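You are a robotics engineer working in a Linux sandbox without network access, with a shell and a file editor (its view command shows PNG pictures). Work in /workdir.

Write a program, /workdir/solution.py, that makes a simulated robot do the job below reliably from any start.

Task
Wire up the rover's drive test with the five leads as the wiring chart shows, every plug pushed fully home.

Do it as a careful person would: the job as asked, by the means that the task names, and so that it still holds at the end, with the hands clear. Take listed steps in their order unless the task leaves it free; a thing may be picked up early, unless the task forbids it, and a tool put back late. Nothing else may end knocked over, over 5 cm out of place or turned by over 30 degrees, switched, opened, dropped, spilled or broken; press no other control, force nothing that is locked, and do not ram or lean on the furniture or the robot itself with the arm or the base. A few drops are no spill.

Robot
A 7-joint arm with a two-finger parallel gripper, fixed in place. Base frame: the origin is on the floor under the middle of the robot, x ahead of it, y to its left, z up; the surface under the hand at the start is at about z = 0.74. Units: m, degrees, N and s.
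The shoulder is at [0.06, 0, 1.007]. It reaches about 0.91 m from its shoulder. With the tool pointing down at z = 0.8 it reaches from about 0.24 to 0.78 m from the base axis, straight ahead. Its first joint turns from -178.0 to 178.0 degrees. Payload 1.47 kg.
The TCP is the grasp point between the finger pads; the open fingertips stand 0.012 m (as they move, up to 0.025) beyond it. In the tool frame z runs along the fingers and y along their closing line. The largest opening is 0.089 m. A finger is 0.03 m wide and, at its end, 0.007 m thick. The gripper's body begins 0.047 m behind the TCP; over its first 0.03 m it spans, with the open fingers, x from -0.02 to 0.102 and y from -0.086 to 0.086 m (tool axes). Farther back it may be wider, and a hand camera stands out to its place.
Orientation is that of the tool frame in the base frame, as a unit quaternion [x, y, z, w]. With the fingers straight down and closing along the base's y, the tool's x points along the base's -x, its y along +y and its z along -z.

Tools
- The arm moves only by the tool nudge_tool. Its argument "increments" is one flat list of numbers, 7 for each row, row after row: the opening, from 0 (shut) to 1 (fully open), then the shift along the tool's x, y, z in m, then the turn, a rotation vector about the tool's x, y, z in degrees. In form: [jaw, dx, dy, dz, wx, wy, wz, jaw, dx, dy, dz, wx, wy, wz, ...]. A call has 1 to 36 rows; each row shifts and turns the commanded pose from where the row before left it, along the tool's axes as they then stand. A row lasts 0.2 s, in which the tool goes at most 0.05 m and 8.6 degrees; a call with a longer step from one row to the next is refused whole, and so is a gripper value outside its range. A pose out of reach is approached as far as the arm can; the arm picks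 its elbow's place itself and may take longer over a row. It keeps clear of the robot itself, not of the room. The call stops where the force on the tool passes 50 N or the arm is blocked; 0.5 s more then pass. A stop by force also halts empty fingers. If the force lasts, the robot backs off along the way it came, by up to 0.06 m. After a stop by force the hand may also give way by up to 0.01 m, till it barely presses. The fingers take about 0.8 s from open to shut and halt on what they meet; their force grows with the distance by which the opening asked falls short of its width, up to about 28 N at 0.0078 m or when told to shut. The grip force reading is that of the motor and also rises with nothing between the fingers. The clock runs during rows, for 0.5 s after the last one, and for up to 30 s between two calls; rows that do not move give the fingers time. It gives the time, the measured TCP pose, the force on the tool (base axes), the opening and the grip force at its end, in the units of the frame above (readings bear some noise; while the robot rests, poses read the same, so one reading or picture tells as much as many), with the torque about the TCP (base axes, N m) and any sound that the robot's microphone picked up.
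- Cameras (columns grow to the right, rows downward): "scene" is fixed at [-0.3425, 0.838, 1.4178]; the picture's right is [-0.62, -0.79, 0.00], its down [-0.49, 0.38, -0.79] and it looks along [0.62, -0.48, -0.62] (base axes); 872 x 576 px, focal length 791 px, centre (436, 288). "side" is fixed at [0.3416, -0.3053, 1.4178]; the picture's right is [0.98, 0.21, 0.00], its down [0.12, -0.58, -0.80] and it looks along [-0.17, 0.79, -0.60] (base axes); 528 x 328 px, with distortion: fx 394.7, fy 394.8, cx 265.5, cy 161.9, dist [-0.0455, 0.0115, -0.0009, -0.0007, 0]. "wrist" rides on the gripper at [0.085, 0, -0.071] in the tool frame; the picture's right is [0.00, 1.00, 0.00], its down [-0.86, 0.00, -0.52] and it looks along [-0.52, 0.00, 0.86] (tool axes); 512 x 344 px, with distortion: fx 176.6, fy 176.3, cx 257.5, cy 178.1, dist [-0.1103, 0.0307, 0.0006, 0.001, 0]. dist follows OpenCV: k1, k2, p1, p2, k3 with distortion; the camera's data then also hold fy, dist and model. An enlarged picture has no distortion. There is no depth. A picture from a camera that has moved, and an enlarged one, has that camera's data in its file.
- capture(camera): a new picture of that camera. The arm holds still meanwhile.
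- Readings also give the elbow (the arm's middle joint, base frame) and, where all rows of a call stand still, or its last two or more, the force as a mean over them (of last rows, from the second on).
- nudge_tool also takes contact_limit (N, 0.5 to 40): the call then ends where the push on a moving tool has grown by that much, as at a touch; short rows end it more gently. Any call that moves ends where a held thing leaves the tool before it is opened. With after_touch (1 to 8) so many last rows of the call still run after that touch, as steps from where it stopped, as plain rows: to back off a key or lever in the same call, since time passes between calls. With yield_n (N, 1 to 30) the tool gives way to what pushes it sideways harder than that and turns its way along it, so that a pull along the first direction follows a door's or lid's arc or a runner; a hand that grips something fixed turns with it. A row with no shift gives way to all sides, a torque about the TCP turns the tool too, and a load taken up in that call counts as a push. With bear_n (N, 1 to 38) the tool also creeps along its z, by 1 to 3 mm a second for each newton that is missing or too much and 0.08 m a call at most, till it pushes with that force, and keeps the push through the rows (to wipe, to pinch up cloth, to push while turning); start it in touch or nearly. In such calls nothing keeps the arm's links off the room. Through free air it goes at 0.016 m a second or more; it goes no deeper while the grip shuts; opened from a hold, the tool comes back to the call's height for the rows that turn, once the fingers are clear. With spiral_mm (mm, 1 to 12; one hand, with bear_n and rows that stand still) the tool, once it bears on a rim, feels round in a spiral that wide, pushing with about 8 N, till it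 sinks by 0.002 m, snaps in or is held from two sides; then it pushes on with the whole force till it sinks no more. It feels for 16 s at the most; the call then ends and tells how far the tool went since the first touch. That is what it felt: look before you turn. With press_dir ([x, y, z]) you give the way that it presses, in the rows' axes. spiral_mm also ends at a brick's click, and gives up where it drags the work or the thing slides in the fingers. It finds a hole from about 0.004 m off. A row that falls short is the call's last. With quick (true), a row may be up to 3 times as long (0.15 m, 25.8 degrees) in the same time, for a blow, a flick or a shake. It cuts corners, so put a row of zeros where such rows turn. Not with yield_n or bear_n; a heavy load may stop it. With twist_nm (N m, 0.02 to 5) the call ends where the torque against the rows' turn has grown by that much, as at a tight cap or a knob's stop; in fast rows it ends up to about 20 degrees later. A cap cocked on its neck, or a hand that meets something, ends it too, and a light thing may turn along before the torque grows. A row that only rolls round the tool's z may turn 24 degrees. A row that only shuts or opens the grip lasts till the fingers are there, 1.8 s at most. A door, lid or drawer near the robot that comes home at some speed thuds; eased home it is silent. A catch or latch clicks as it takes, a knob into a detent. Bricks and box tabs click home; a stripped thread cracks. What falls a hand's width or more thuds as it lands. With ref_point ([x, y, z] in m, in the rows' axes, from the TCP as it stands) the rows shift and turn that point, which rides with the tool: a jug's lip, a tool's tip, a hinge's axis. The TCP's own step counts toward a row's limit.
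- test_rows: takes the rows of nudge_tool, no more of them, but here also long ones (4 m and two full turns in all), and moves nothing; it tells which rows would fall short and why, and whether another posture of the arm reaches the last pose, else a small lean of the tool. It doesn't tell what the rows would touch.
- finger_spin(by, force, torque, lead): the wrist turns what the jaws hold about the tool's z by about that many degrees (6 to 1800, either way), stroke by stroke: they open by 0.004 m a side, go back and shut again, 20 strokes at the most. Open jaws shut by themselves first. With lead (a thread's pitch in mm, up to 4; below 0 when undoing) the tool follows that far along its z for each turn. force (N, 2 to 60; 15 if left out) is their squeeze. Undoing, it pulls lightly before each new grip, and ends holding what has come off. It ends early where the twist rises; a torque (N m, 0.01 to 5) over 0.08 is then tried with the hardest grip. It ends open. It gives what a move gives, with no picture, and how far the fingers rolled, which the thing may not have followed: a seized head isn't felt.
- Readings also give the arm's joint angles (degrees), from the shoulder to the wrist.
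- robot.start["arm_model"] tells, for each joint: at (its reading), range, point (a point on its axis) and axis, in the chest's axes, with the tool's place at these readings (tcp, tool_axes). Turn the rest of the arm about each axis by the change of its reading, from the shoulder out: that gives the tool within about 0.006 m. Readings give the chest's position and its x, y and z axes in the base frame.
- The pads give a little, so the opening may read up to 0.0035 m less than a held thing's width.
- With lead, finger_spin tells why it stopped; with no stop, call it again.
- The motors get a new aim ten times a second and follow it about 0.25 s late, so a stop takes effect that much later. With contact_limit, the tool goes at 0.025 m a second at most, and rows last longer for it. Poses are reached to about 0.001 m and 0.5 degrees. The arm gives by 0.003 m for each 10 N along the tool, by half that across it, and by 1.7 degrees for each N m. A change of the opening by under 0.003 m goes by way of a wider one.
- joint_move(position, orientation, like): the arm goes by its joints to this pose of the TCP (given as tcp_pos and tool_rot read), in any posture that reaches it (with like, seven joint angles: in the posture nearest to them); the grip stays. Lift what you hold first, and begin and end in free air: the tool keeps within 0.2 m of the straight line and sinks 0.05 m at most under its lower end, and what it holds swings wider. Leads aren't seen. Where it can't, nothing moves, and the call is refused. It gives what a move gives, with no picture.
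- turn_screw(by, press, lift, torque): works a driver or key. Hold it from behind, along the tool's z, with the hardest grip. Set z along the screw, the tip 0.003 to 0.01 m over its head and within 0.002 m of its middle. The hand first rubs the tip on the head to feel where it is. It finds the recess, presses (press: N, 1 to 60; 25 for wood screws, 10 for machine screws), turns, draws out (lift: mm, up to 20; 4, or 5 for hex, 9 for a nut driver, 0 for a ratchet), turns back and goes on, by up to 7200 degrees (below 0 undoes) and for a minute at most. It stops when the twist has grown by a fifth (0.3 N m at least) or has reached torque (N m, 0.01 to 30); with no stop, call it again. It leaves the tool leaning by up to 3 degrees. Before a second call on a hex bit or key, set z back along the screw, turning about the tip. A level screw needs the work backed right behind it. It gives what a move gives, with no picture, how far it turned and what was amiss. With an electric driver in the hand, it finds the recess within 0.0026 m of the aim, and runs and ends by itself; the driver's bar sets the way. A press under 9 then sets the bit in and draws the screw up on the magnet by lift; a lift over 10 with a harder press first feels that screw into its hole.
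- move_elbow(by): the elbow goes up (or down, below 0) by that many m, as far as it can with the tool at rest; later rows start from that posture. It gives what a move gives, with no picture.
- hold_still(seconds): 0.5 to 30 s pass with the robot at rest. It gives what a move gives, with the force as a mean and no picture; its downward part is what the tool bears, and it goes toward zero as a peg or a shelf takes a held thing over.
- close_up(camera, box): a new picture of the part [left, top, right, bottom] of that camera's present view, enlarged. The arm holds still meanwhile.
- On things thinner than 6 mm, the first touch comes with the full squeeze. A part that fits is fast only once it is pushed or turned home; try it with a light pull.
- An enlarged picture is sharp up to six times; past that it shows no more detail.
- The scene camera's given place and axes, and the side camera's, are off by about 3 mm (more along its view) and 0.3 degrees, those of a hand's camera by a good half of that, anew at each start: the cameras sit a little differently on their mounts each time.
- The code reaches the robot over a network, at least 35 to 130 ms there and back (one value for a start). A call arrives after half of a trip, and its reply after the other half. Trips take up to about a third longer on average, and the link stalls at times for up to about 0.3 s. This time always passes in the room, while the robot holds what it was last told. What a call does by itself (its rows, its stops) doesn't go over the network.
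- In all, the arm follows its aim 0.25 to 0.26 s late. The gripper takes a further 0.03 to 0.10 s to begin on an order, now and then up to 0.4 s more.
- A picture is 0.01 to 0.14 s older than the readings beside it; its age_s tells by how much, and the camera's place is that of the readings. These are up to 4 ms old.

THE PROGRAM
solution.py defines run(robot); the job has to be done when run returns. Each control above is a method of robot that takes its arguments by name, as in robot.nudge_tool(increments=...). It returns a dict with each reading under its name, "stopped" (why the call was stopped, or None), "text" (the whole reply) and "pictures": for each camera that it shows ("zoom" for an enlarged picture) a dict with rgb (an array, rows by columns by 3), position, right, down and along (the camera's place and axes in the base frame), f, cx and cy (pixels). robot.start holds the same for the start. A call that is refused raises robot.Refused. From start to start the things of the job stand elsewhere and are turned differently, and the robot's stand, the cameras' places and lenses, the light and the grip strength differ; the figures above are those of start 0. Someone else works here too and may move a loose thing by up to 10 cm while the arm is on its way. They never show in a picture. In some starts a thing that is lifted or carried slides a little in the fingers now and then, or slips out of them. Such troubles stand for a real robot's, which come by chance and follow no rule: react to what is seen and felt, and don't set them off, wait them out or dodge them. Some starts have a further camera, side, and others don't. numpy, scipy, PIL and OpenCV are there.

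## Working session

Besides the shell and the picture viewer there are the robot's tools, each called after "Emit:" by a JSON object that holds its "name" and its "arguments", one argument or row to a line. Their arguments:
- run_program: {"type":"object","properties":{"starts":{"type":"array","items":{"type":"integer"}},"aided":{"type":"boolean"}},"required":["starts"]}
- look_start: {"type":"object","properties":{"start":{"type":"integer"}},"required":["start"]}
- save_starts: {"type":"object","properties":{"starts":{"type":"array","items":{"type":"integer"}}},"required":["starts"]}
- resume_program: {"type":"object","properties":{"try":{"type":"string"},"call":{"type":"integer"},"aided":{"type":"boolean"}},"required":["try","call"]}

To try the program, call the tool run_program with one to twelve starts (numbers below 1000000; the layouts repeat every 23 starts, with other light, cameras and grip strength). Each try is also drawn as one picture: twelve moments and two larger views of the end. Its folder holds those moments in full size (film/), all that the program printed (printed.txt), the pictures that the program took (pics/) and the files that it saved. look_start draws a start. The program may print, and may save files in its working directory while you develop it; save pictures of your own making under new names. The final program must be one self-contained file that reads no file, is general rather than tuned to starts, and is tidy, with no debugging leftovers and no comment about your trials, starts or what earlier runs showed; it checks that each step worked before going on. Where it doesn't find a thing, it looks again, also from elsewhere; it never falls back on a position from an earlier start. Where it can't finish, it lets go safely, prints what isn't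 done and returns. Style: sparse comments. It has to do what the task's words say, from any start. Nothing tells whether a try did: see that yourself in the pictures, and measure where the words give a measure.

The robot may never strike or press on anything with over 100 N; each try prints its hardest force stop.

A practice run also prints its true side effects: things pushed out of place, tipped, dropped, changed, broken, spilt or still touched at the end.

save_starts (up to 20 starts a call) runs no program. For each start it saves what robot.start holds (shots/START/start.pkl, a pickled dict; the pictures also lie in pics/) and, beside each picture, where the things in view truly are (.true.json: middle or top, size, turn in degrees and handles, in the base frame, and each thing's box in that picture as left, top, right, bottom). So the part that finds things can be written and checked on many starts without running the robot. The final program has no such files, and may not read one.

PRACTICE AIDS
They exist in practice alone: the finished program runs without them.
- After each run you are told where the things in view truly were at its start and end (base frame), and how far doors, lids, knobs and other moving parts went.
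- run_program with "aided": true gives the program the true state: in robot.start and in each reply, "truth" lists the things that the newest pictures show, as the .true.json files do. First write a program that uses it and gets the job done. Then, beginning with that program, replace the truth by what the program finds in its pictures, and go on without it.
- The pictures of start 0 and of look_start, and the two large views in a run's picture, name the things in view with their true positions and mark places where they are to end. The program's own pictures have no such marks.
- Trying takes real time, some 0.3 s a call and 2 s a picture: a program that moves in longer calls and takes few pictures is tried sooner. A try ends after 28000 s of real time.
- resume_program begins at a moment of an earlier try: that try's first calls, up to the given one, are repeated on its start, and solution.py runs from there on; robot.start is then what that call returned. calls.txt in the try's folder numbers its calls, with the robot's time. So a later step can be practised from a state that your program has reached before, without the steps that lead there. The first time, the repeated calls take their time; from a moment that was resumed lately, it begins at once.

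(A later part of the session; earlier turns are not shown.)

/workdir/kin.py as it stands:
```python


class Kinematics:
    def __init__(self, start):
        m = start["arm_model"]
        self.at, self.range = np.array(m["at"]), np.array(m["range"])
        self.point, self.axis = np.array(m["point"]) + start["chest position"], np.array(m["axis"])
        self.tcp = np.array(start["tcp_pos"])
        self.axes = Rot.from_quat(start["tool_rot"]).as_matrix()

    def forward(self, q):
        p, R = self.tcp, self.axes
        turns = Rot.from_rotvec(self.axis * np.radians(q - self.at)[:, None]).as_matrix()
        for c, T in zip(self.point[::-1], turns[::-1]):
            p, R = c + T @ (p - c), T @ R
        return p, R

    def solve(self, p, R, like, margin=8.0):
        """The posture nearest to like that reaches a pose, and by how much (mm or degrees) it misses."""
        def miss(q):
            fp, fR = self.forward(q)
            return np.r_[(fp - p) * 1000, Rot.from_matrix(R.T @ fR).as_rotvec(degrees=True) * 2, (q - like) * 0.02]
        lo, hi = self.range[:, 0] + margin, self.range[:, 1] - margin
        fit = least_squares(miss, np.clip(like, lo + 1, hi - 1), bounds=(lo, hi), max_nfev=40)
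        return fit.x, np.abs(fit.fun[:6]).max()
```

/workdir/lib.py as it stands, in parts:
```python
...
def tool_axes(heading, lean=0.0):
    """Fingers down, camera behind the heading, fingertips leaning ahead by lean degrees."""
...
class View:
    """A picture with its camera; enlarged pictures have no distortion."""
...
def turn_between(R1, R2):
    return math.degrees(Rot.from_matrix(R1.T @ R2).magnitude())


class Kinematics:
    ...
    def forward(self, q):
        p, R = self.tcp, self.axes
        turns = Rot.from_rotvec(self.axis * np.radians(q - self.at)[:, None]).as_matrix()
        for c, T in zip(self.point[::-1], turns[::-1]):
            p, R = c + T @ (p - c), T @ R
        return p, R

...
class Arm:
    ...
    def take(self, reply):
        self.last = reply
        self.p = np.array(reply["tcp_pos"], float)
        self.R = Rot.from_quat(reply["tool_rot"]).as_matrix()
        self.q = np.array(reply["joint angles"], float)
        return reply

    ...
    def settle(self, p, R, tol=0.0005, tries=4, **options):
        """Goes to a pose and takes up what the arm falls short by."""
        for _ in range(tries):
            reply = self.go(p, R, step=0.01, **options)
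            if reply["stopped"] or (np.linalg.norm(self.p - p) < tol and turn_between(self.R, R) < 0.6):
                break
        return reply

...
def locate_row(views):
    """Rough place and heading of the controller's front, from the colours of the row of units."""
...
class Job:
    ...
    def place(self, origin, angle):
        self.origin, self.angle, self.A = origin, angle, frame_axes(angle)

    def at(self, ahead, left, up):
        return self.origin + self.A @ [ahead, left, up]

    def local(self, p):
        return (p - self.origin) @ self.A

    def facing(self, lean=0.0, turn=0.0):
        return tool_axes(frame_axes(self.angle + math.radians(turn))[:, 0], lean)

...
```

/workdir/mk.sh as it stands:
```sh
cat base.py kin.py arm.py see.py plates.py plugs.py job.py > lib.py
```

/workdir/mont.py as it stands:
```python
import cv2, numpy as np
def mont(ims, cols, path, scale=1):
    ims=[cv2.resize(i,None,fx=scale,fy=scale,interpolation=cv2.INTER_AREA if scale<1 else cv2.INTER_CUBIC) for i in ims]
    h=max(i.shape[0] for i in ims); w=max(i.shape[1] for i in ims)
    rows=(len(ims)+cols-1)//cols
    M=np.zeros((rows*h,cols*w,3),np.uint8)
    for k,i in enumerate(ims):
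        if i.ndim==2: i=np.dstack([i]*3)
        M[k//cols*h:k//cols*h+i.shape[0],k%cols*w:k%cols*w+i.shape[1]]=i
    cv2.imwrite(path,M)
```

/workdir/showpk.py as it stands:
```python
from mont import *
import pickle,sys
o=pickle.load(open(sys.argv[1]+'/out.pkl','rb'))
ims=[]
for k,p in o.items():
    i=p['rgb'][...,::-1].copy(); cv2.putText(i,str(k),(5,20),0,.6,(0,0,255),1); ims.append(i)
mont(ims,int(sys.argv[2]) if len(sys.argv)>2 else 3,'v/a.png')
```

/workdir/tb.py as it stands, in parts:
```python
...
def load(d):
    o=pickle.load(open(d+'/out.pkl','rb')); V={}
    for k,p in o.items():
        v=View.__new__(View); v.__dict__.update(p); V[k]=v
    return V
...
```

View /workdir/v/a.png

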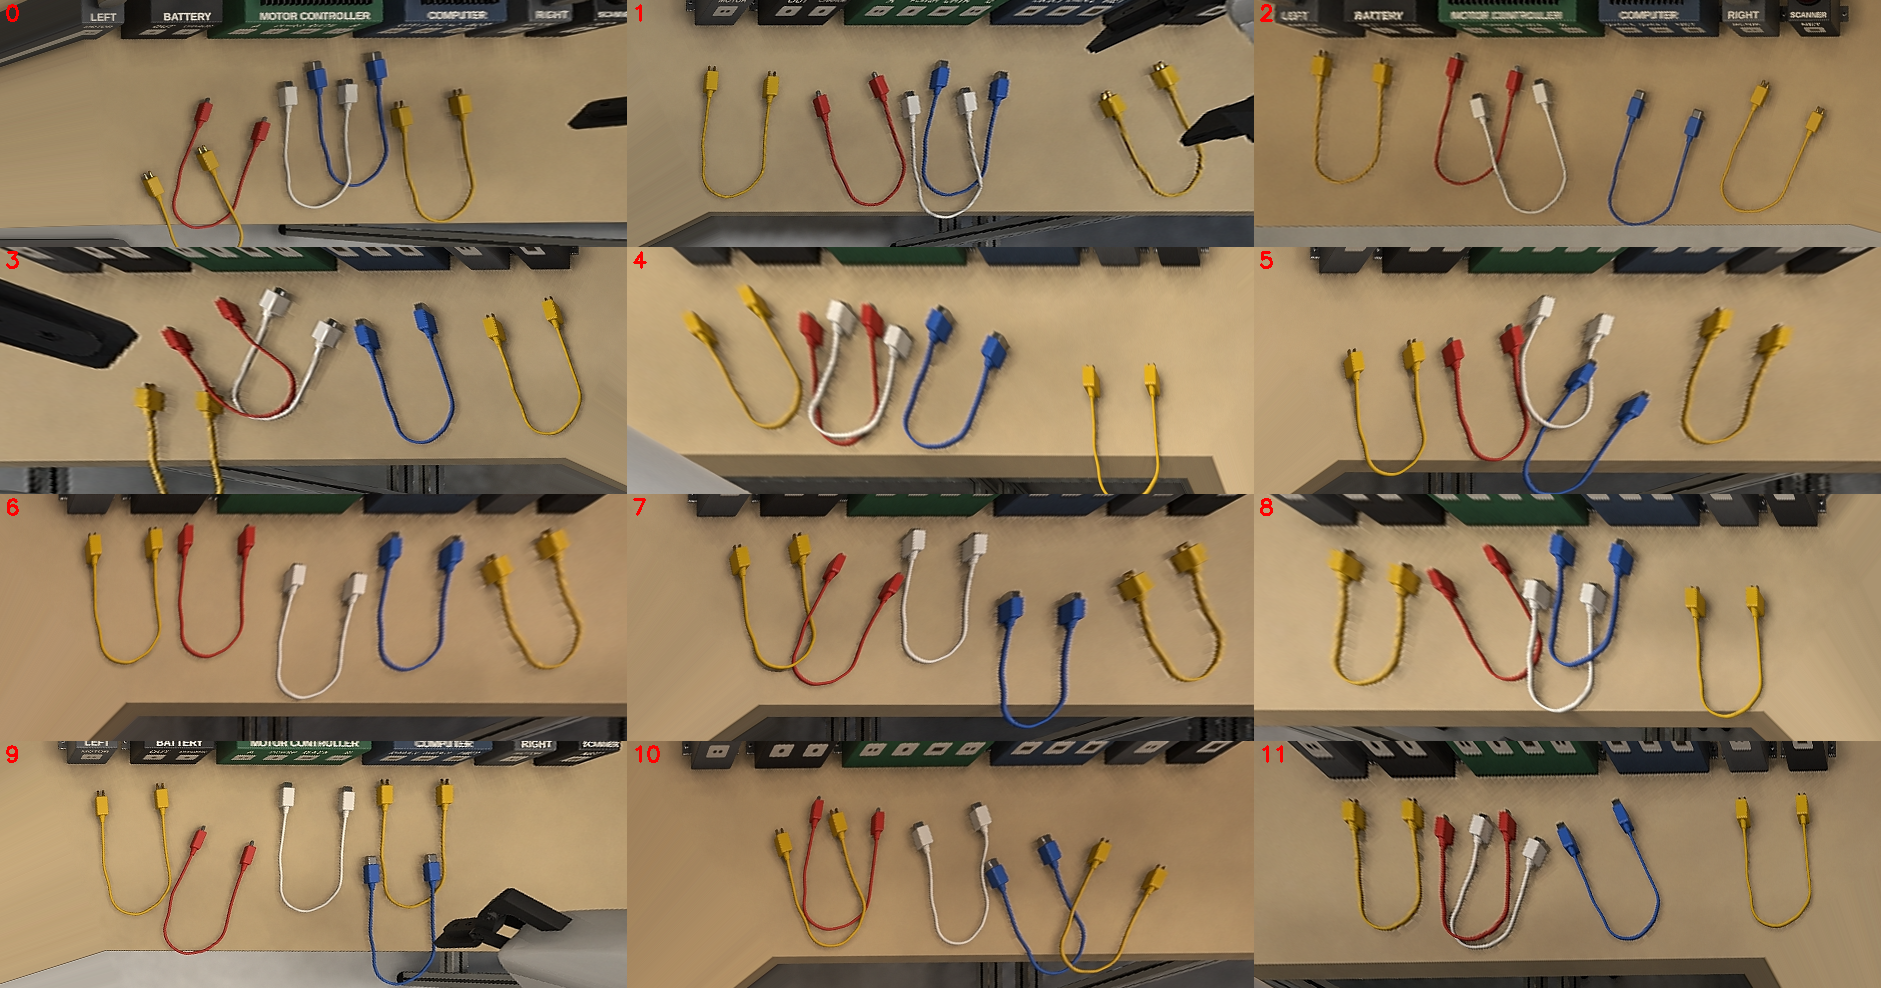

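View /workdir/v/b.png

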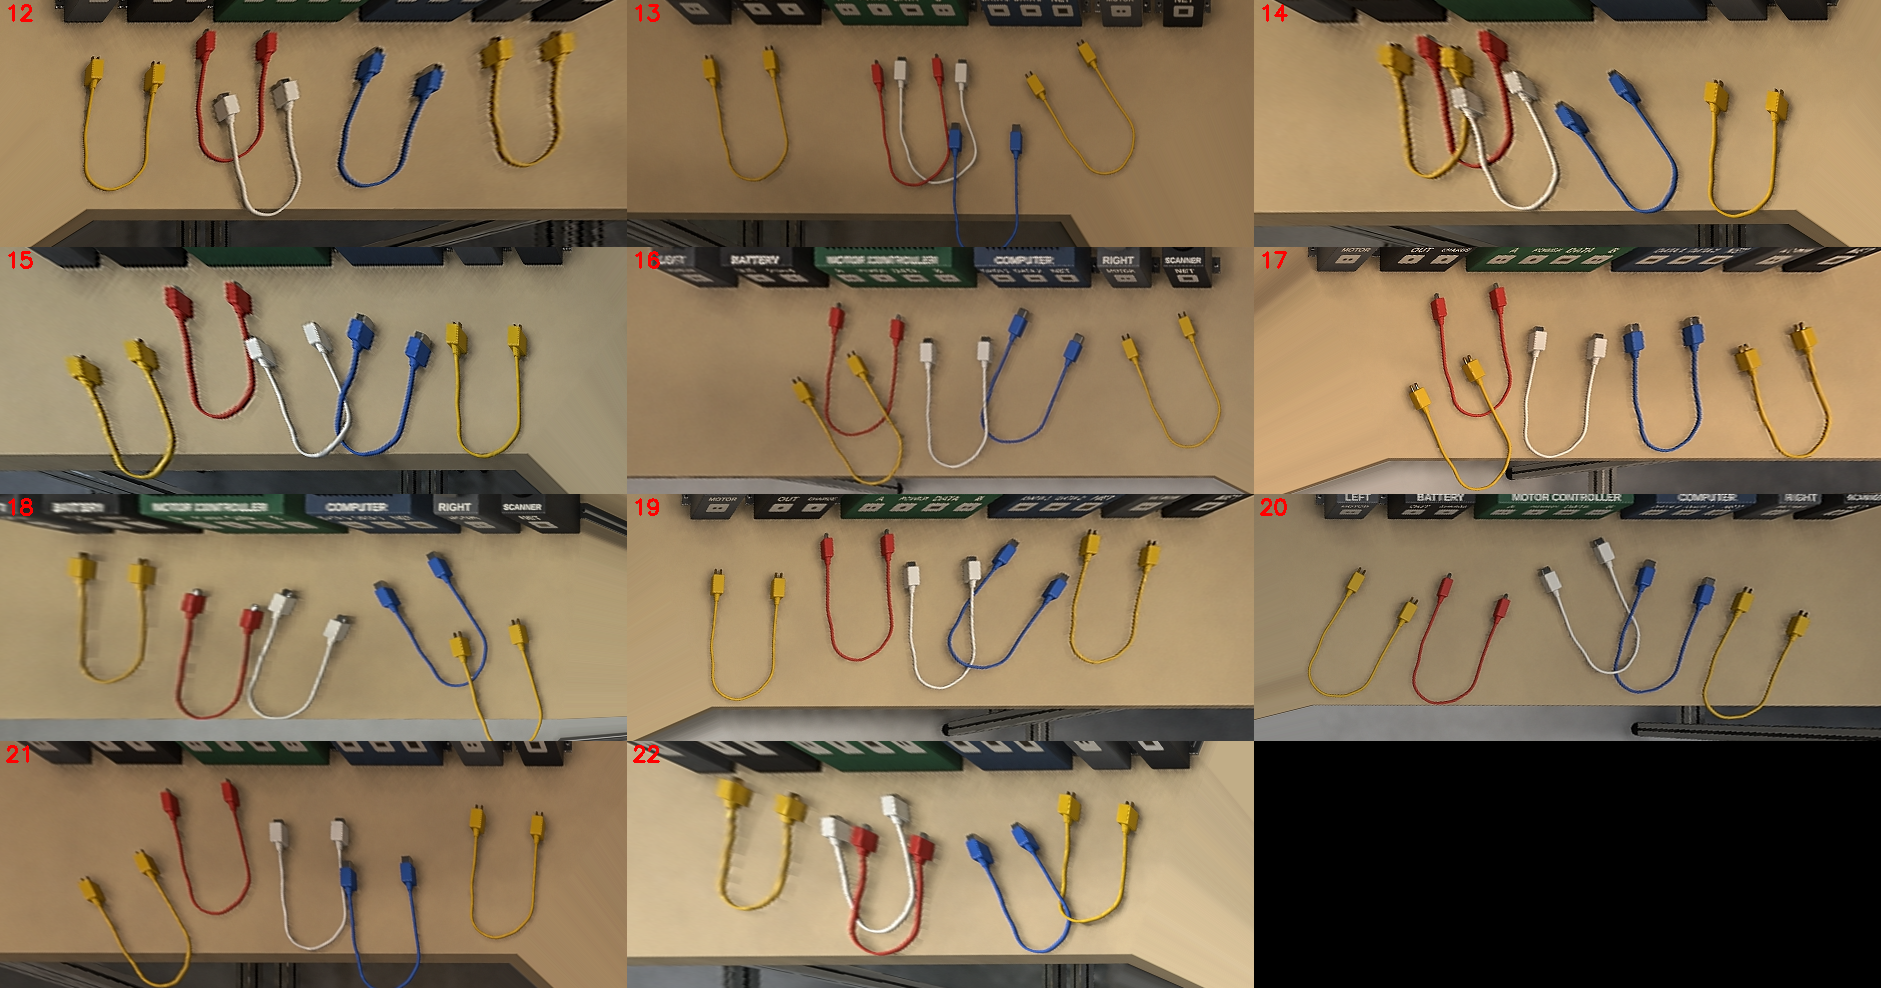

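```bash
cd /workdir && head -c 1500 runs/009_start6/calls.txt; grep -v "^   " runs/009_start6/printed.txt | cut -c1-220 | head -60; cat > ns.py <<'E'
from lib import *
import pickle
np.set_printoptions(suppress=True,linewidth=200,precision=0)
d=pickle.load(open('shots/6/start.pkl','rb')); k=Kinematics(d)
def fam(r,z,delta,lean):
    az=math.radians(45+delta); p=np.array([0.06+r*math.cos(az),r*math.sin(az),z]); R=tool_axes([1,1,0],lean)
    for j3 in (-60,-40,-20,0,20,40,60):
        def miss(q):
            fp,fR=k.forward(q); return np.r_[(fp-p)*1000,Rot.from_matrix(R.T@fR).as_rotvec(degrees=True)*2,q[2]-j3]
        f=least_squares(miss,[45+delta-j3*.6,30,j3,100,0,60,delta-180])
        print('  ',f.x,round(np.abs(f.fun).max(),2))
for r,z,lean in ((.38,.77,8),(.5,.77,8),(.62,.79,8),(.45,.96,0),(.6,.96,0),(.76,.79,20)):
    print(r,z,lean); fam(r,z,0,lean)
E
python3 ns.py
```

```text
1 3.9 s nudge_tool
2 4.8 s nudge_tool
3 5.7 s move_elbow
4 8.3 s nudge_tool
5 9.4 s hold_still
6 9.5 s close_up
7 13.0 s nudge_tool
8 14.1 s hold_still
9 14.2 s close_up
10 17.2 s nudge_tool
11 18.4 s hold_still
12 18.5 s close_up
13 19.9 s nudge_tool
14 21.0 s hold_still
15 21.1 s close_up
16 23.7 s nudge_tool
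17 24.8 s hold_still
18 24.9 s close_up
19 25.9 s nudge_tool
20 27.5 s nudge_tool
21 28.9 s nudge_tool
22 29.8 s move_elbow
23 32.8 s nudge_tool
24 34.9 s nudge_tool
25 38.2 s nudge_tool
26 39.3 s hold_still
27 39.4 s close_up
28 41.6 s nudge_tool
29 42.7 s hold_still
30 42.9 s close_up
31 45.2 s nudge_tool
32 46.4 s hold_still
33 46.5 s close_up
34 48.9 s nudge_tool
35 50.0 s hold_still
36 50.1 s close_up
37 52.4 s nudge_tool
38 53.9 s nudge_tool
39 55.4 s nudge_tool
40 56.3 s move_elbow
41 59.3 s nudge_tool
42 61.5 s nudge_tool
43 62.7 s hold_still
44 62.8 s close_up
45 63.2 s close_up
46 64.0 s close_up
47 66.6 s nudge_tool
48 67.7 s hold_still
49 67.8 s close_up
50 69.0 s nudge_tool
51 70.1 s nudge_tool
52 71.2 s hold_still
53 71.3 s close_up
54 72.7 s nudge_tool
55 73.5 s nudge_tool
56 75.5 s nudge_tool
57 76.8 s nudge_tool
58 78.4 s nudge_tool
59 79.6 s nudge_tool
60 80.7 s nudge_tool
61 81.8 s hold_still
62 81.9 s close_up
63 83.5 s nudge_tool
64 84.6 s hold_still
65 84.7 s close_up
66 86.0 s nudge_tool
67 87.2 s nudge_tool
68 88.4 s nudge_tool
69 89.7 s nudge_tool
70 90.9 s nudge_tool
71 92.2 s nudge_tool
72 93.4 s nudge_tool
73 94.6 s nudge_tool
74 95.9 s nudg[2, 2, 2, 3, 3, 3, 2, 2, 3, 2, 2, 1] True [0.49 0.42 0.74] 45.05 [ 1.8  0.1 -4.2  1.3  1.1 -0.5] 0.09 [ 291.7  200.8  152.7   70.8   24.8  -21.2  -67.2 -147.2 -193.2 -239.2 -323.1 -413.1]
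stand [  31.1   -1.3   26.5  119.3    0.7   62.2 -167.6]
data fit 1.0 [-103.83  -12.52    6.68] [0.08 0.75]
[-0.19 -0.83 -0.24] None
gap 0.017 28.5 [0.1, -0.1, 0.1]
hand 0.36 0.07640032111973319 [37.31 -0.37  1.75] [ -0.59 -28.43   0.12] [0.4, 0.6, -0.7] 0.017
.0, -0.02]
finger_gap: 0.017
grasp_force: 28.2
joint angles: [29.8, 47.9, 19.9, 73.3, -14.6, 82.3, -174.1]
elbow: [0.2668, 0.1373, 1.1666]
joints allow a turn about the tool's z of: [360.0, 0.0]
chest position: [-0.0001, -0.0001, 1.007]
chest axes: [[1.0, 0.0, 0.0], [0.0, 1.0, 0.0], [0.0, 0.0, 1.0]]
stand [ -79.4    2.1  137.7  119.9   -1.8   61.7 -165.9]
power fit 1.0 [-47.41  58.53   7.51] [-3.15 -0.94]
[ 0.19  0.21 -0.44] None
gap 0.0132 27.8 [0.3, -0.6, 1.3]
hand 1.0 0.05147312816718322 [ 2.6   0.78 -1.92] [ 0.89 -5.13  0.09] [0.3, 0.3, -0.8] 0.0125
gap: 0.0125
grasp_force: 27.3
joint angles: [-126.6, -29.7, 174.0, 108.7, 1.2, 35.7, -176.4]
elbow: [0.1819, 0.1485, 1.2388]
joints allow a turn about the tool's z of: [360.0, 0.0]
chest position: [-0.0003, -0.0004, 1.007]
chest axes: [[1.0, 0.0, 0.0003], [0.0, 1.0, 0.0003], [-0.0003, -0.0003, 1.0]]
stand [-103.7    1.7  136.6  119.6   -1.1   61.7  168. ]
net fit 1.0 [ -63.6  -154.94    6.74] [0.84 0.08]
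[-0.1  -0.8  -0.54] None
gap 0.0158 27.7 [-0.7, 0.0, 0.9]
hand 0.5 0.07327751463050293 [10.06 -0.22 -8.87] [ -0.02 -12.27  -0.59] [0.3, -0.4, 0.5] 0.0158
gap: 0.0158
grasp_force: 28.0
joint angles: [-134.4, -50.6, 146.2, 77.0, 25.3, 66.1, 143.4]
elbow: [0.259, 0.1591, 1.1586]
joints allow a turn about the tool's z of: [40.0, -330.0]
chest position: [-0.0003, -0.0002, 1.007]
chest axes: [[1.0, 0.0, 0.0002], [0.0, 1.0, 0.0001], [-0.0002, -0.0001, 1.0]]
stand [ -65.2    3.1  123.9  120.3   -3.5   61.4 -164.4]
motor fit 1.0 [-50.97 195.61   6.37] [-0.34 -0.77]
[-1.2  -0.93 -0.84] None
gap 0.0166 27.9 [0.6, 0.8, -0.5]
hand 0.92 0.04183290288849967 [ 1.86  0.68 -1.33] [ 0.6  -1.45  0.28] [0.2, -1.3, -0.6] 0.0166
gap: 0.0166
grasp_force: 28.1
joint angles: [-123.3, -30.4, 174.7, 107.3, 3.1, 37.1, -175.3]
elbow: [0.1737, 0.1591, 1.2315]
joints allow a turn about the tool's z of: [360.0, 0.0]
chest position: [-0.0006, -0.0006, 1.007]
chest axes: [[1.0, 0.0, 0.0005], [0.0, 1.0, 0.0005], [-0.0005, -0.0005, 1.0]]
0.38 0.77 8
   [ 111.   10.  -60.  153.   31.   16. -202.] 0.0
   [  88.    6.  -40.  154.   14.   14. -190.] 0.0
   [  66.    5.  -20.  154.    6.   13. -184.] 0.0
   [  45.    4.   -0.  155.    0.   13. -180.] 0.0
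   [  24.    5.   20.  154.   -6.   13. -176.] 0.0
   [   2.    6.   40.  154.  -14.   14. -170.] 0.0
   [ -21.   10.   60.  153.  -31.   16. -158.] 0.0
0.5 0.77 8
   [ 105.   41.  -60.  125.   59.   39. -221.] 0.0
   [  87.   28.  -40.  127.   38.   28. -207.] 0.0
   [  66.   22.  -20.  129.   18.   23. -193.] 0.0
   [  45.   21.   -0.  129.    0.   22. -180.] 0.0
   [  24.   22.   20.  129.  -18.   23. -167.] 0.0
   [   3.   28.   40.  127.  -38.   28. -153.] 0.0
   [ -15.   41.   60.  125.  -59.   39. -140.] 0.0
0.62 0.79 8
   [  91.   57.  -60.   95.   60.   55. -214.] 0.0
   [  78.   44.  -40.   97.   39.   44. -204.] 0.0
   [  62.   38.  -20.   99.   19.   38. -192.] 0.0
   [  45.   36.   -0.   99.    0.   37. -180.] 0.0
   [  28.   38.   20.   99.  -19.   38. -168.] 0.0
   [  12.   44.   40.   97.  -39.   44. -156.] 0.0
   [  -1.   57.   60.   95.  -60.   55. -146.] 0.0
0.45 0.96 0
   [ 107.   -7.  -60.  122.   -6.   62. -175.] 0.0
   [  86.   -4.  -40.  122.   -3.   62. -178.] 0.0
   [  65.   -3.  -20.  122.   -1.   61. -179.] 0.0
   [  45.   -3.    0.  122.   -0.   61. -180.] 0.0
   [  25.   -3.   20.  122.    1.   61. -181.] 0.0
   [   4.   -4.   40.  122.    3.   62. -182.] 0.0
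   [ -17.   -7.   60.  122.    6.   62. -185.] 0.0
0.6 0.96 0
   [  86.   40.  -60.   82.   35.   78. -200.] 0.0
   [  75.   31.  -40.   83.   20.   73. -192.] 0.0
   [  60.   27.  -20.   83.    9.   71. -186.] 0.0
   [  45.   26.   -0.   84.   -0.   71. -180.] 0.0
   [  30.   27.   20.   83.   -9.   71. -174.] 0.0
   [  15.   31.   40.   83.  -20.   73. -168.] 0.0
   [   4.   40.   60.   82.  -35.   78. -160.] 0.0
0.76 0.79 20
   [  75.   74.  -60.   61.   70.   55. -207.] 0.0
   [  67.   65.  -40.   63.   48.   46. -202.] 0.0
   [  57.   60.  -20.   65.   25.   39. -192.] 0.0
   [  45.   58.   -0.   66.    0.   37. -180.] 0.0
   [  33.   60.   20.   65.  -25.   39. -168.] 0.0
   [  22.   65.   40.   63.  -48.   46. -158.] 0.0
   [  15.   74.   60.   61.  -70.   55. -153.] 0.0
```

```bash
cd /workdir && ls runs/009_start6/film; python3 showpk.py runs/009_start6 4
```

```text
00_0s.png
01_24s.png
02_42s.png
03_67s.png
04_90s.png
05_114s.png
06_138s.png
07_170s.png
08_212s.png
09_263s.png
10_307s.png
11_362s.png
```

View /workdir/v/a.png

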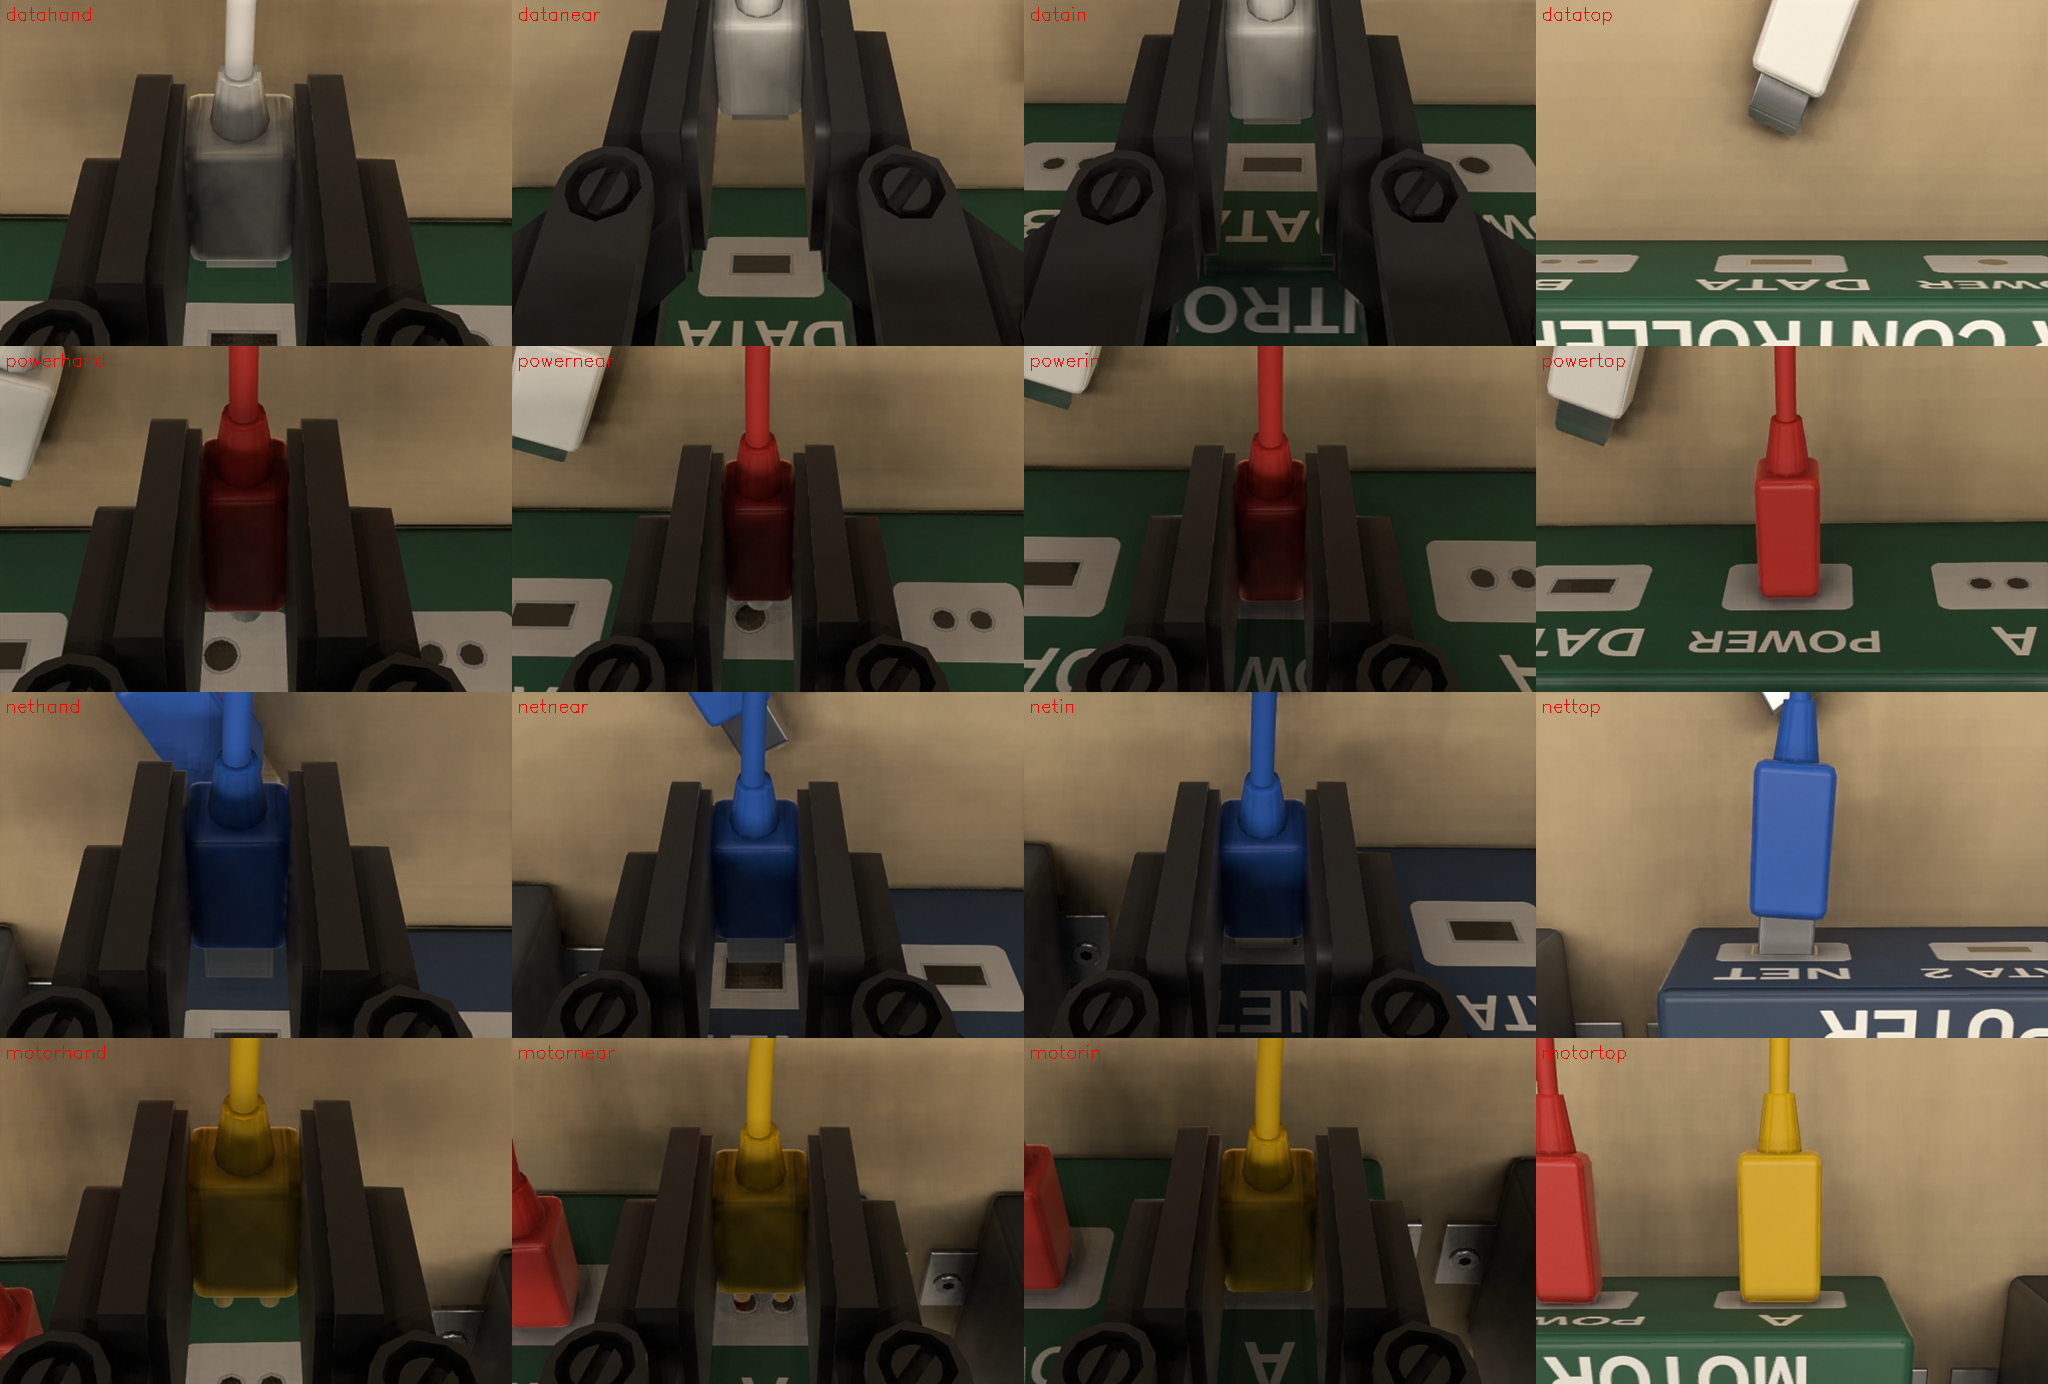

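View /workdir/runs/009_start6/film.png

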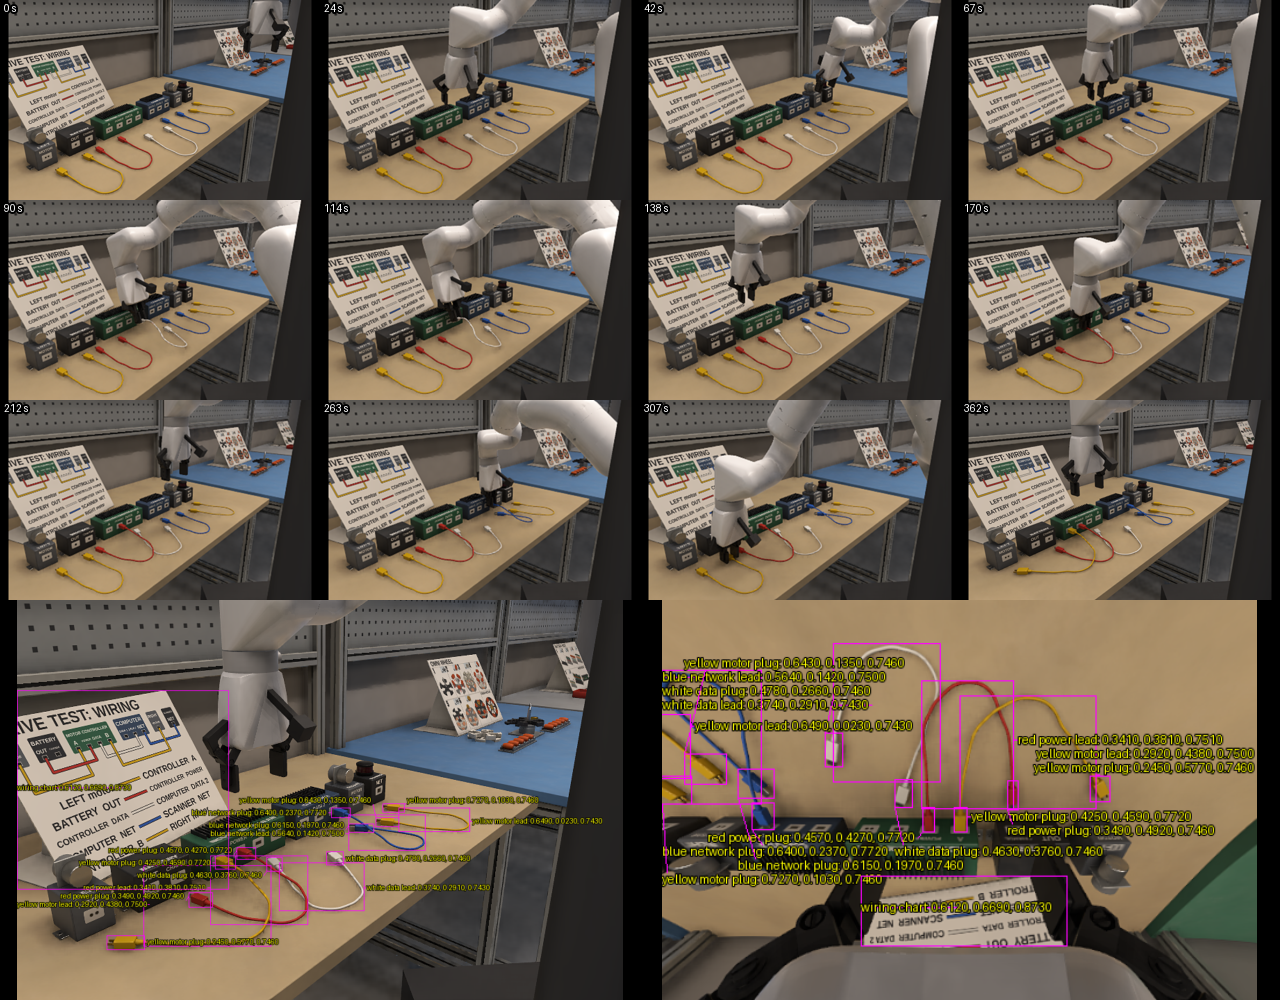

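```bash
cd /workdir && grep "^   " runs/009_start6/printed.txt | awk 'NR%2==1' | cut -c1-120
```

```text
   0 [-3.06  0.66 -0.96] [ 0.14 -0.57  0.2 ] {}
   2 [-0.1   0.09 -1.26] [ 0.99 -1.42 -0.6 ] {}
   4 [ 1.32 -0.05 -0.06] [-0.64  0.21  0.6 ] {}
   6 [ 3.3   0.37 -0.26] [ 0.14 -0.    0.6 ] {}
   8 [ 5.77 -0.13 -0.16] [ 0.42 -1.27  1.1 ] {}
   10 [ 7.26 -0.2  -0.26] [ 0.49 -0.92  0.7 ] {}
   12 [ 9.31  0.57 -0.26] [-0.5  -2.05  0.  ] {}
   14 [10.65  0.5  -0.46] [-0.21 -0.64  1.2 ] {}
   16 [13.48  0.22  0.04] [ 0.92 -1.2   0.6 ] {}
   18 [15.46  0.5   0.44] [-0.07 -1.06  1.3 ] {}
   20 [16.87 -0.07  0.24] [ 0.14 -1.84  0.1 ] {}
   22 [18.93  0.42  0.64] [-0.85 -1.7   0.8 ] {}
   24 [20.55  0.07  0.64] [ 0.42 -1.13  0.6 ] {}
   0 [-6.56  2.07  1.73] [-0.21 -0.78 -1.2 ] {}
   2 [-3.8   1.85  2.43] [-0.21  0.07 -0.5 ] {}
   4 [-1.32  2.48  2.03] [-0.14 -0.14 -0.5 ] {}
   6 [0.51 2.48 2.23] [ 0.35 -1.2  -1.8 ] {}
   8 [2.07 2.48 2.03] [-0.42 -0.14 -0.2 ] {}
   10 [2.33 2.3  1.4 ] [-3.53  1.42 -1.  ] {}
   12 [ 3.84  0.14 -0.57] [-2.05 -2.05 -3.5 ] {}
   14 [ 5.03 -0.01 -0.87] [-6.37 -2.54 -0.2 ] {}
   16 [ 6.26 -0.14 -0.63] [-7.36 -2.54  0.6 ] {}
   18 [ 7.4  -0.24 -0.41] [-11.74  -2.96   1.3 ] {}
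   20 [10.02 -0.17 -0.51] [-7.92 -1.97 -0.7 ] {}
   22 [11.42 -0.07 -0.73] [-10.18  -2.54  -0.4 ] {}
   24 [11.46 -0.02 -0.77] [-12.02  -2.25   1.  ] {}
   0 [-2.43 -0.   -0.01] [ 0.    0.71 -0.5 ] {}
   2 [-0.1   0.35 -0.21] [-0.07 -0.07  0.7 ] {}
   4 [ 1.53 -0.01 -0.31] [0.35 1.2  1.1 ] {}
   6 [ 4.    0.63 -0.11] [ 0.35  0.21 -0.1 ] {}
   8 [ 5.27  0.49 -0.21] [-0.21 -0.07  0.6 ] {}
   10 [ 8.1   0.2  -0.41] [-0.64  1.2   0.5 ] {}
   12 [ 8.88 -0.28 -1.05] [-2.69  0.29  0.8 ] {}
   14 [ 8.89 -0.57 -1.12] [-4.38  0.43  0.2 ] {}
   16 [ 9.6  -0.46 -2.86] [-5.44  0.64 -1.4 ] {}
   18 [11.77  0.28 -4.85] [-2.62 -0.21 -4.  ] {}
   20 [12.56 -0.05 -4.92] [-6.01  1.07 -2.  ] {}
   22 [13.91  0.14 -5.26] [-9.12  0.22 -2.1 ] {}
   24 [14.94  0.05 -5.22] [-9.4   1.78 -2.5 ] {}
   0 [-2.64 -0.33  0.68] [-0.49  0.07  0.2 ] {}
   2 [ 0.12 -0.55  0.68] [-0.14 -0.42  0.  ] {}
   4 [ 1.6  -0.9   0.48] [ 0.14 -0.    0.  ] {}
   6 [ 2.88 -0.44 -0.41] [-1.77 -0.49 -0.5 ] {}
   8 [ 3.97 -0.42 -0.17] [-5.37  0.01 -1.  ] {}
   10 [ 6.26 -0.05 -0.23] [-5.94  0.01 -1.4 ] {}
   12 [ 6.77 -0.07 -0.22] [-7.78  0.15 -0.7 ] {}
   14 [ 7.57 -0.34 -0.28] [-10.61   0.01   1.7 ] {}
   16 [ 9.84 -0.34 -0.38] [-10.61   1.14   1.2 ] {}
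   18 [11.75 -0.13 -0.58] [-10.61  -0.7    1.5 ] {}
   20 [11.8  -0.11 -0.51] [-15.27  -1.12   3.2 ] {}
   22 [11.78 -0.14 -0.53] [-19.66  -0.69   5.5 ] {}
   24 [11.82 -0.09 -0.68] [-23.97   0.38   7.7 ] {}
```

```bash
cd /workdir && cat > exp.py <<'E'

def run(robot):
    np.set_printoptions(suppress=True, linewidth=200, precision=1)
    j = Job(robot); a = j.arm; k = a.kin
    j.place(*locate_row([View(robot.start["pictures"][c]) for c in ("scene", "wrist")])[1:])
    def ik(p, R, side, j3):
        az = math.degrees(math.atan2(p[1], p[0] - 0.06)); d = az - math.degrees(math.atan2(-R[0, 1], R[1, 1]))
        def miss(q):
            fp, fR = k.forward(q); return np.r_[(fp - p) * 1000, Rot.from_matrix(R.T @ fR).as_rotvec(degrees=True) * 2, q[2] - j3]
        return least_squares(miss, [az - j3 * .6, 30, j3, 100, 0, 60, d + 180 * side]).x
    def jm(name, p, R, like):
        t = a.last["clock"]
        try:
            r = a.take(robot.joint_move(position=[float(v) for v in p], orientation=[float(v) for v in Rot.from_matrix(R).as_quat()], like=[float(v) for v in like]))
            print(name, like, a.q, (a.p - p) * 1000, round(turn_between(a.R, R), 2), round(r["clock"] - t, 1), r["stopped"])
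        except robot.Refused as e:
            print(name, "refused", like, str(e)[:150])
    def go(name, p, R):
        a.go(p, R); e = (a.p - p) * 1000; a.settle(p, R); print("  go", name, a.q, e, (a.p - p) * 1000, round(turn_between(a.R, R), 2))
    across = j.local(k.point[0])[1]
    p, R = j.at(-0.15, across + 0.15, 0.22), j.facing()
    jm("hub", p, R, ik(p, R, -1, 0))
    p, R = j.at(-0.12, across, 0.13), j.facing(8)
    jm("swing", p, R, ik(p, R, -1, 35))
    go("down", j.at(-0.12, across, 0.07), R)
    go("fwd", j.at(-0.07, across, 0.07), R)
    go("right", j.at(-0.07, across - 0.1, 0.07), R)
    go("left", j.at(-0.07, across + 0.1, 0.07), R)
    go("back", j.at(-0.12, across, 0.07), R)
    go("up", j.at(-0.12, across, 0.2), R)
    a.take(robot.hold_still(seconds=5)); print(a.q)
    go("down", j.at(-0.12, across, 0.07), R)
    go("up", j.at(-0.15, across, 0.22), R)
    p, R = j.at(-0.15, across - 0.15, 0.22), j.facing()
    jm("flip", p, R, ik(p, R, 1, 0))
    if a.q[6] < 0:
        q = ik(p, R, 1, 0); q[6] = 0
        jm("half", p, k.forward(q)[1], q)
        jm("flip", p, R, ik(p, R, 1, 0))
    p, R = j.at(-0.12, across, 0.13), j.facing(8)
    jm("swing", p, R, ik(p, R, 1, -35))
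    go("down", j.at(-0.12, across, 0.07), R)
    go("up", j.at(-0.15, across, 0.22), R)
    p, R = j.at(-0.15, across + 0.3, 0.22), j.facing()
    jm("flip", p, R, ik(p, R, -1, 0))
    if a.q[6] > 0:
        q = ik(p, R, -1, 0); q[6] = 0
        jm("half", p, k.forward(q)[1], q)
        jm("flip", p, R, ik(p, R, -1, 0))
    go("mid", j.at(-0.12, across, 0.13), j.facing(8))
    go("down", j.at(-0.12, across, 0.07), j.facing(8))
    go("right", j.at(-0.12, across - 0.1, 0.07), j.facing(8))
    go("fwd", j.at(-0.07, across - 0.1, 0.07), j.facing(8))
    go("up", j.at(-0.15, across, 0.2), j.facing(8))
E
sh mk.sh; cat lib.py exp.py > solution.py
```

```text
(no output)
```

Emit:
{"name": "run_program", "arguments": {
  "starts": [6]
}}

```text
start 6: the program ran to its end; ended at 93 s after 69 calls; force stops 0; side effects: none; picture: runs/010_start6/film.png
truly, at the start (base frame, m): yellow motor lead middle [0.211, 0.471, 0.743]; yellow motor plug middle [0.242, 0.579, 0.746], turned -40.0 degrees; yellow motor plug middle [0.311, 0.521, 0.746], turned -40.0 degrees; red power lead middle [0.306, 0.389, 0.743]; red power plug middle [0.349, 0.492, 0.746], turned -46.0 degrees; red power plug middle [0.411, 0.427, 0.746], turned -46.0 degrees; white data lead middle [0.365, 0.24, 0.743]; white data plug middle [0.421, 0.337, 0.746], turned -53.0 degrees; white data plug middle [0.475, 0.264, 0.746], turned -53.0 degrees; blue network lead middle [0.503, 0.163, 0.743]; blue network plug middle [0.551, 0.266, 0.746], turned -48.0 degrees; blue network plug middle [0.611, 0.199, 0.746], turned -48.0 degrees; yellow motor lead middle [0.649, 0.023, 0.743]; yellow motor plug middle [0.643, 0.135, 0.746], turned -21.0 degrees; yellow motor plug middle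 [0.727, 0.103, 0.746], turned -21.0 degrees
truly, at the end (base frame, m): yellow motor lead middle [0.211, 0.471, 0.743]; yellow motor plug middle [0.242, 0.579, 0.746], turned -40.0 degrees; yellow motor plug middle [0.311, 0.521, 0.746], turned -40.0 degrees; red power lead middle [0.306, 0.389, 0.743]; red power plug middle [0.349, 0.492, 0.746], turned -46.0 degrees; red power plug middle [0.411, 0.427, 0.746], turned -46.0 degrees; white data lead middle [0.365, 0.24, 0.743]; white data plug middle [0.421, 0.337, 0.746], turned -53.0 degrees; white data plug middle [0.475, 0.264, 0.746], turned -53.0 degrees; blue network lead middle [0.503, 0.163, 0.743]; blue network plug middle [0.551, 0.266, 0.746], turned -48.0 degrees; blue network plug middle [0.611, 0.199, 0.746], turned -48.0 degrees; yellow motor lead middle [0.649, 0.023, 0.743]; yellow motor plug middle [0.643, 0.135, 0.746], turned -21.0 degrees; yellow motor plug middle [0.727, 0.103, 0.746], turned -21.0 degrees; wiring chart middle [0.612, 0.669, 0.873], turned -31.0 degrees
hub [  65.3   -0.5   -0.   118.8   -0.    61.8 -161.2] [  67.    -0.5   -1.7  118.7   -0.1   61.9 -161. ] [ 0.8 -0.8  0.2] 0.25 3.7 None
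swing [  11.5    3.4   35.   133.4   -3.3   35.9 -177.6] [  -7.4    4.6   54.1  133.5   -6.3   35.8 -175.5] [-0.3  0.1  0.2] 0.19 3.0 None
  go down [  -1.2   15.3   46.3  135.4  -23.7   27.2 -162.7] [-0.5 -0.3 -0.2] [0.1 0.2 0.3] 0.6
  go fwd [   5.4   24.2   41.6  123.3  -29.3   33.4 -159.2] [ 0.3 -0.  -0.2] [-0.1  0.2  0.4] 0.29
  go right [  -8.8   27.4   44.9  120.9  -30.3   34.7 -170.5] [ 0.9 -0.9 -1.2] [-0.  -0.4  0.1] 0.2
  go left [  13.9   27.7   45.3  120.2  -35.3   36.8 -144.1] [-1.7 -1.1 -1.8] [ 0.1 -0.5  0.1] 0.25
  go back [  -6.5   17.4   51.5  134.6  -27.7   29.1 -160.1] [ 0.7 -0.6 -0.3] [ 0.9 -0.9 -0.2] 0.17
  go up [ -54.4   16.6  104.6  127.4  -21.4   50.4 -164.3] [-0.4  0.6 -0.6] [-0.3  0.4  0.2] 0.23
[ -54.5   16.6  104.6  127.5  -21.4   50.4 -164.3]
  go down [ -17.9   24.7   63.3  133.2  -41.2   33.6 -150.6] [0.5 0.7 0.1] [ 0.   0.2 -0.2] 0.08
  go up [ -61.2   28.3  114.7  130.1  -31.4   58.2 -156.1] [-1.3 -0.2  1.5] [ 0.2 -0.3 -0.1] 0.39
flip [ 27.6  -0.5  -0.  118.7  -0.   61.8 161.1] [ -1.4  -0.7  29.  118.9   0.3  61.7 161. ] [-0.5 -0.  -0.3] 0.09 7.0 None
swing [ 81.4   3.4 -35.  133.4   3.3  35.9 177.6] [ 99.5   4.7 -53.1 133.2   6.2  36.2 175.3] [ 0.  -0.1 -0.2] 0.17 2.8 None
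  go down [ 92.8  15.2 -45.1 135.   22.7  27.9 163.5] [ 0.4 -0.1  0. ] [ 0.1 -0.4 -0.2] 0.12
  go up [ 150.    33.3 -112.4  129.9   37.3   60.7  151.9] [-0.   1.  -1.5] [-0.2  0.  -0.7] 0.24
flip [  80.8   12.1    0.   103.    -0.    64.8 -145.7] [  81.9   12.1   -1.2  103.     0.1   64.8 -145.6] [0.3 0.  0.5] 0.3 6.6 None
  go mid [  -5.8    4.3   52.4  133.6   -5.9   35.6 -175.7] [-0.5  1.4 -0.7] [-0.2  0.3 -0.3] 0.23
  go down [   0.4   15.3   45.   134.7  -23.1   28.2 -163.1] [-0.9  0.1 -0.1] [0.3 0.4 0.1] 0.29
  go right [ -19.    20.1   51.9  132.2  -27.3   29.9 -173.6] [-1.1 -0.3 -1.2] [-0.4 -0.   0.1] 0.35
  go fwd [ -12.8   29.8   49.6  120.3  -35.9   36.5 -166.8] [-0.8  0.5 -0.2] [0.2 0.2 0. ] 0.34
  go up [ -62.4   24.4  113.6  132.6  -29.2   53.  -158.4] [-1.   0.8  0.2] [ 0.5 -0.2 -1.2] 0.53
```

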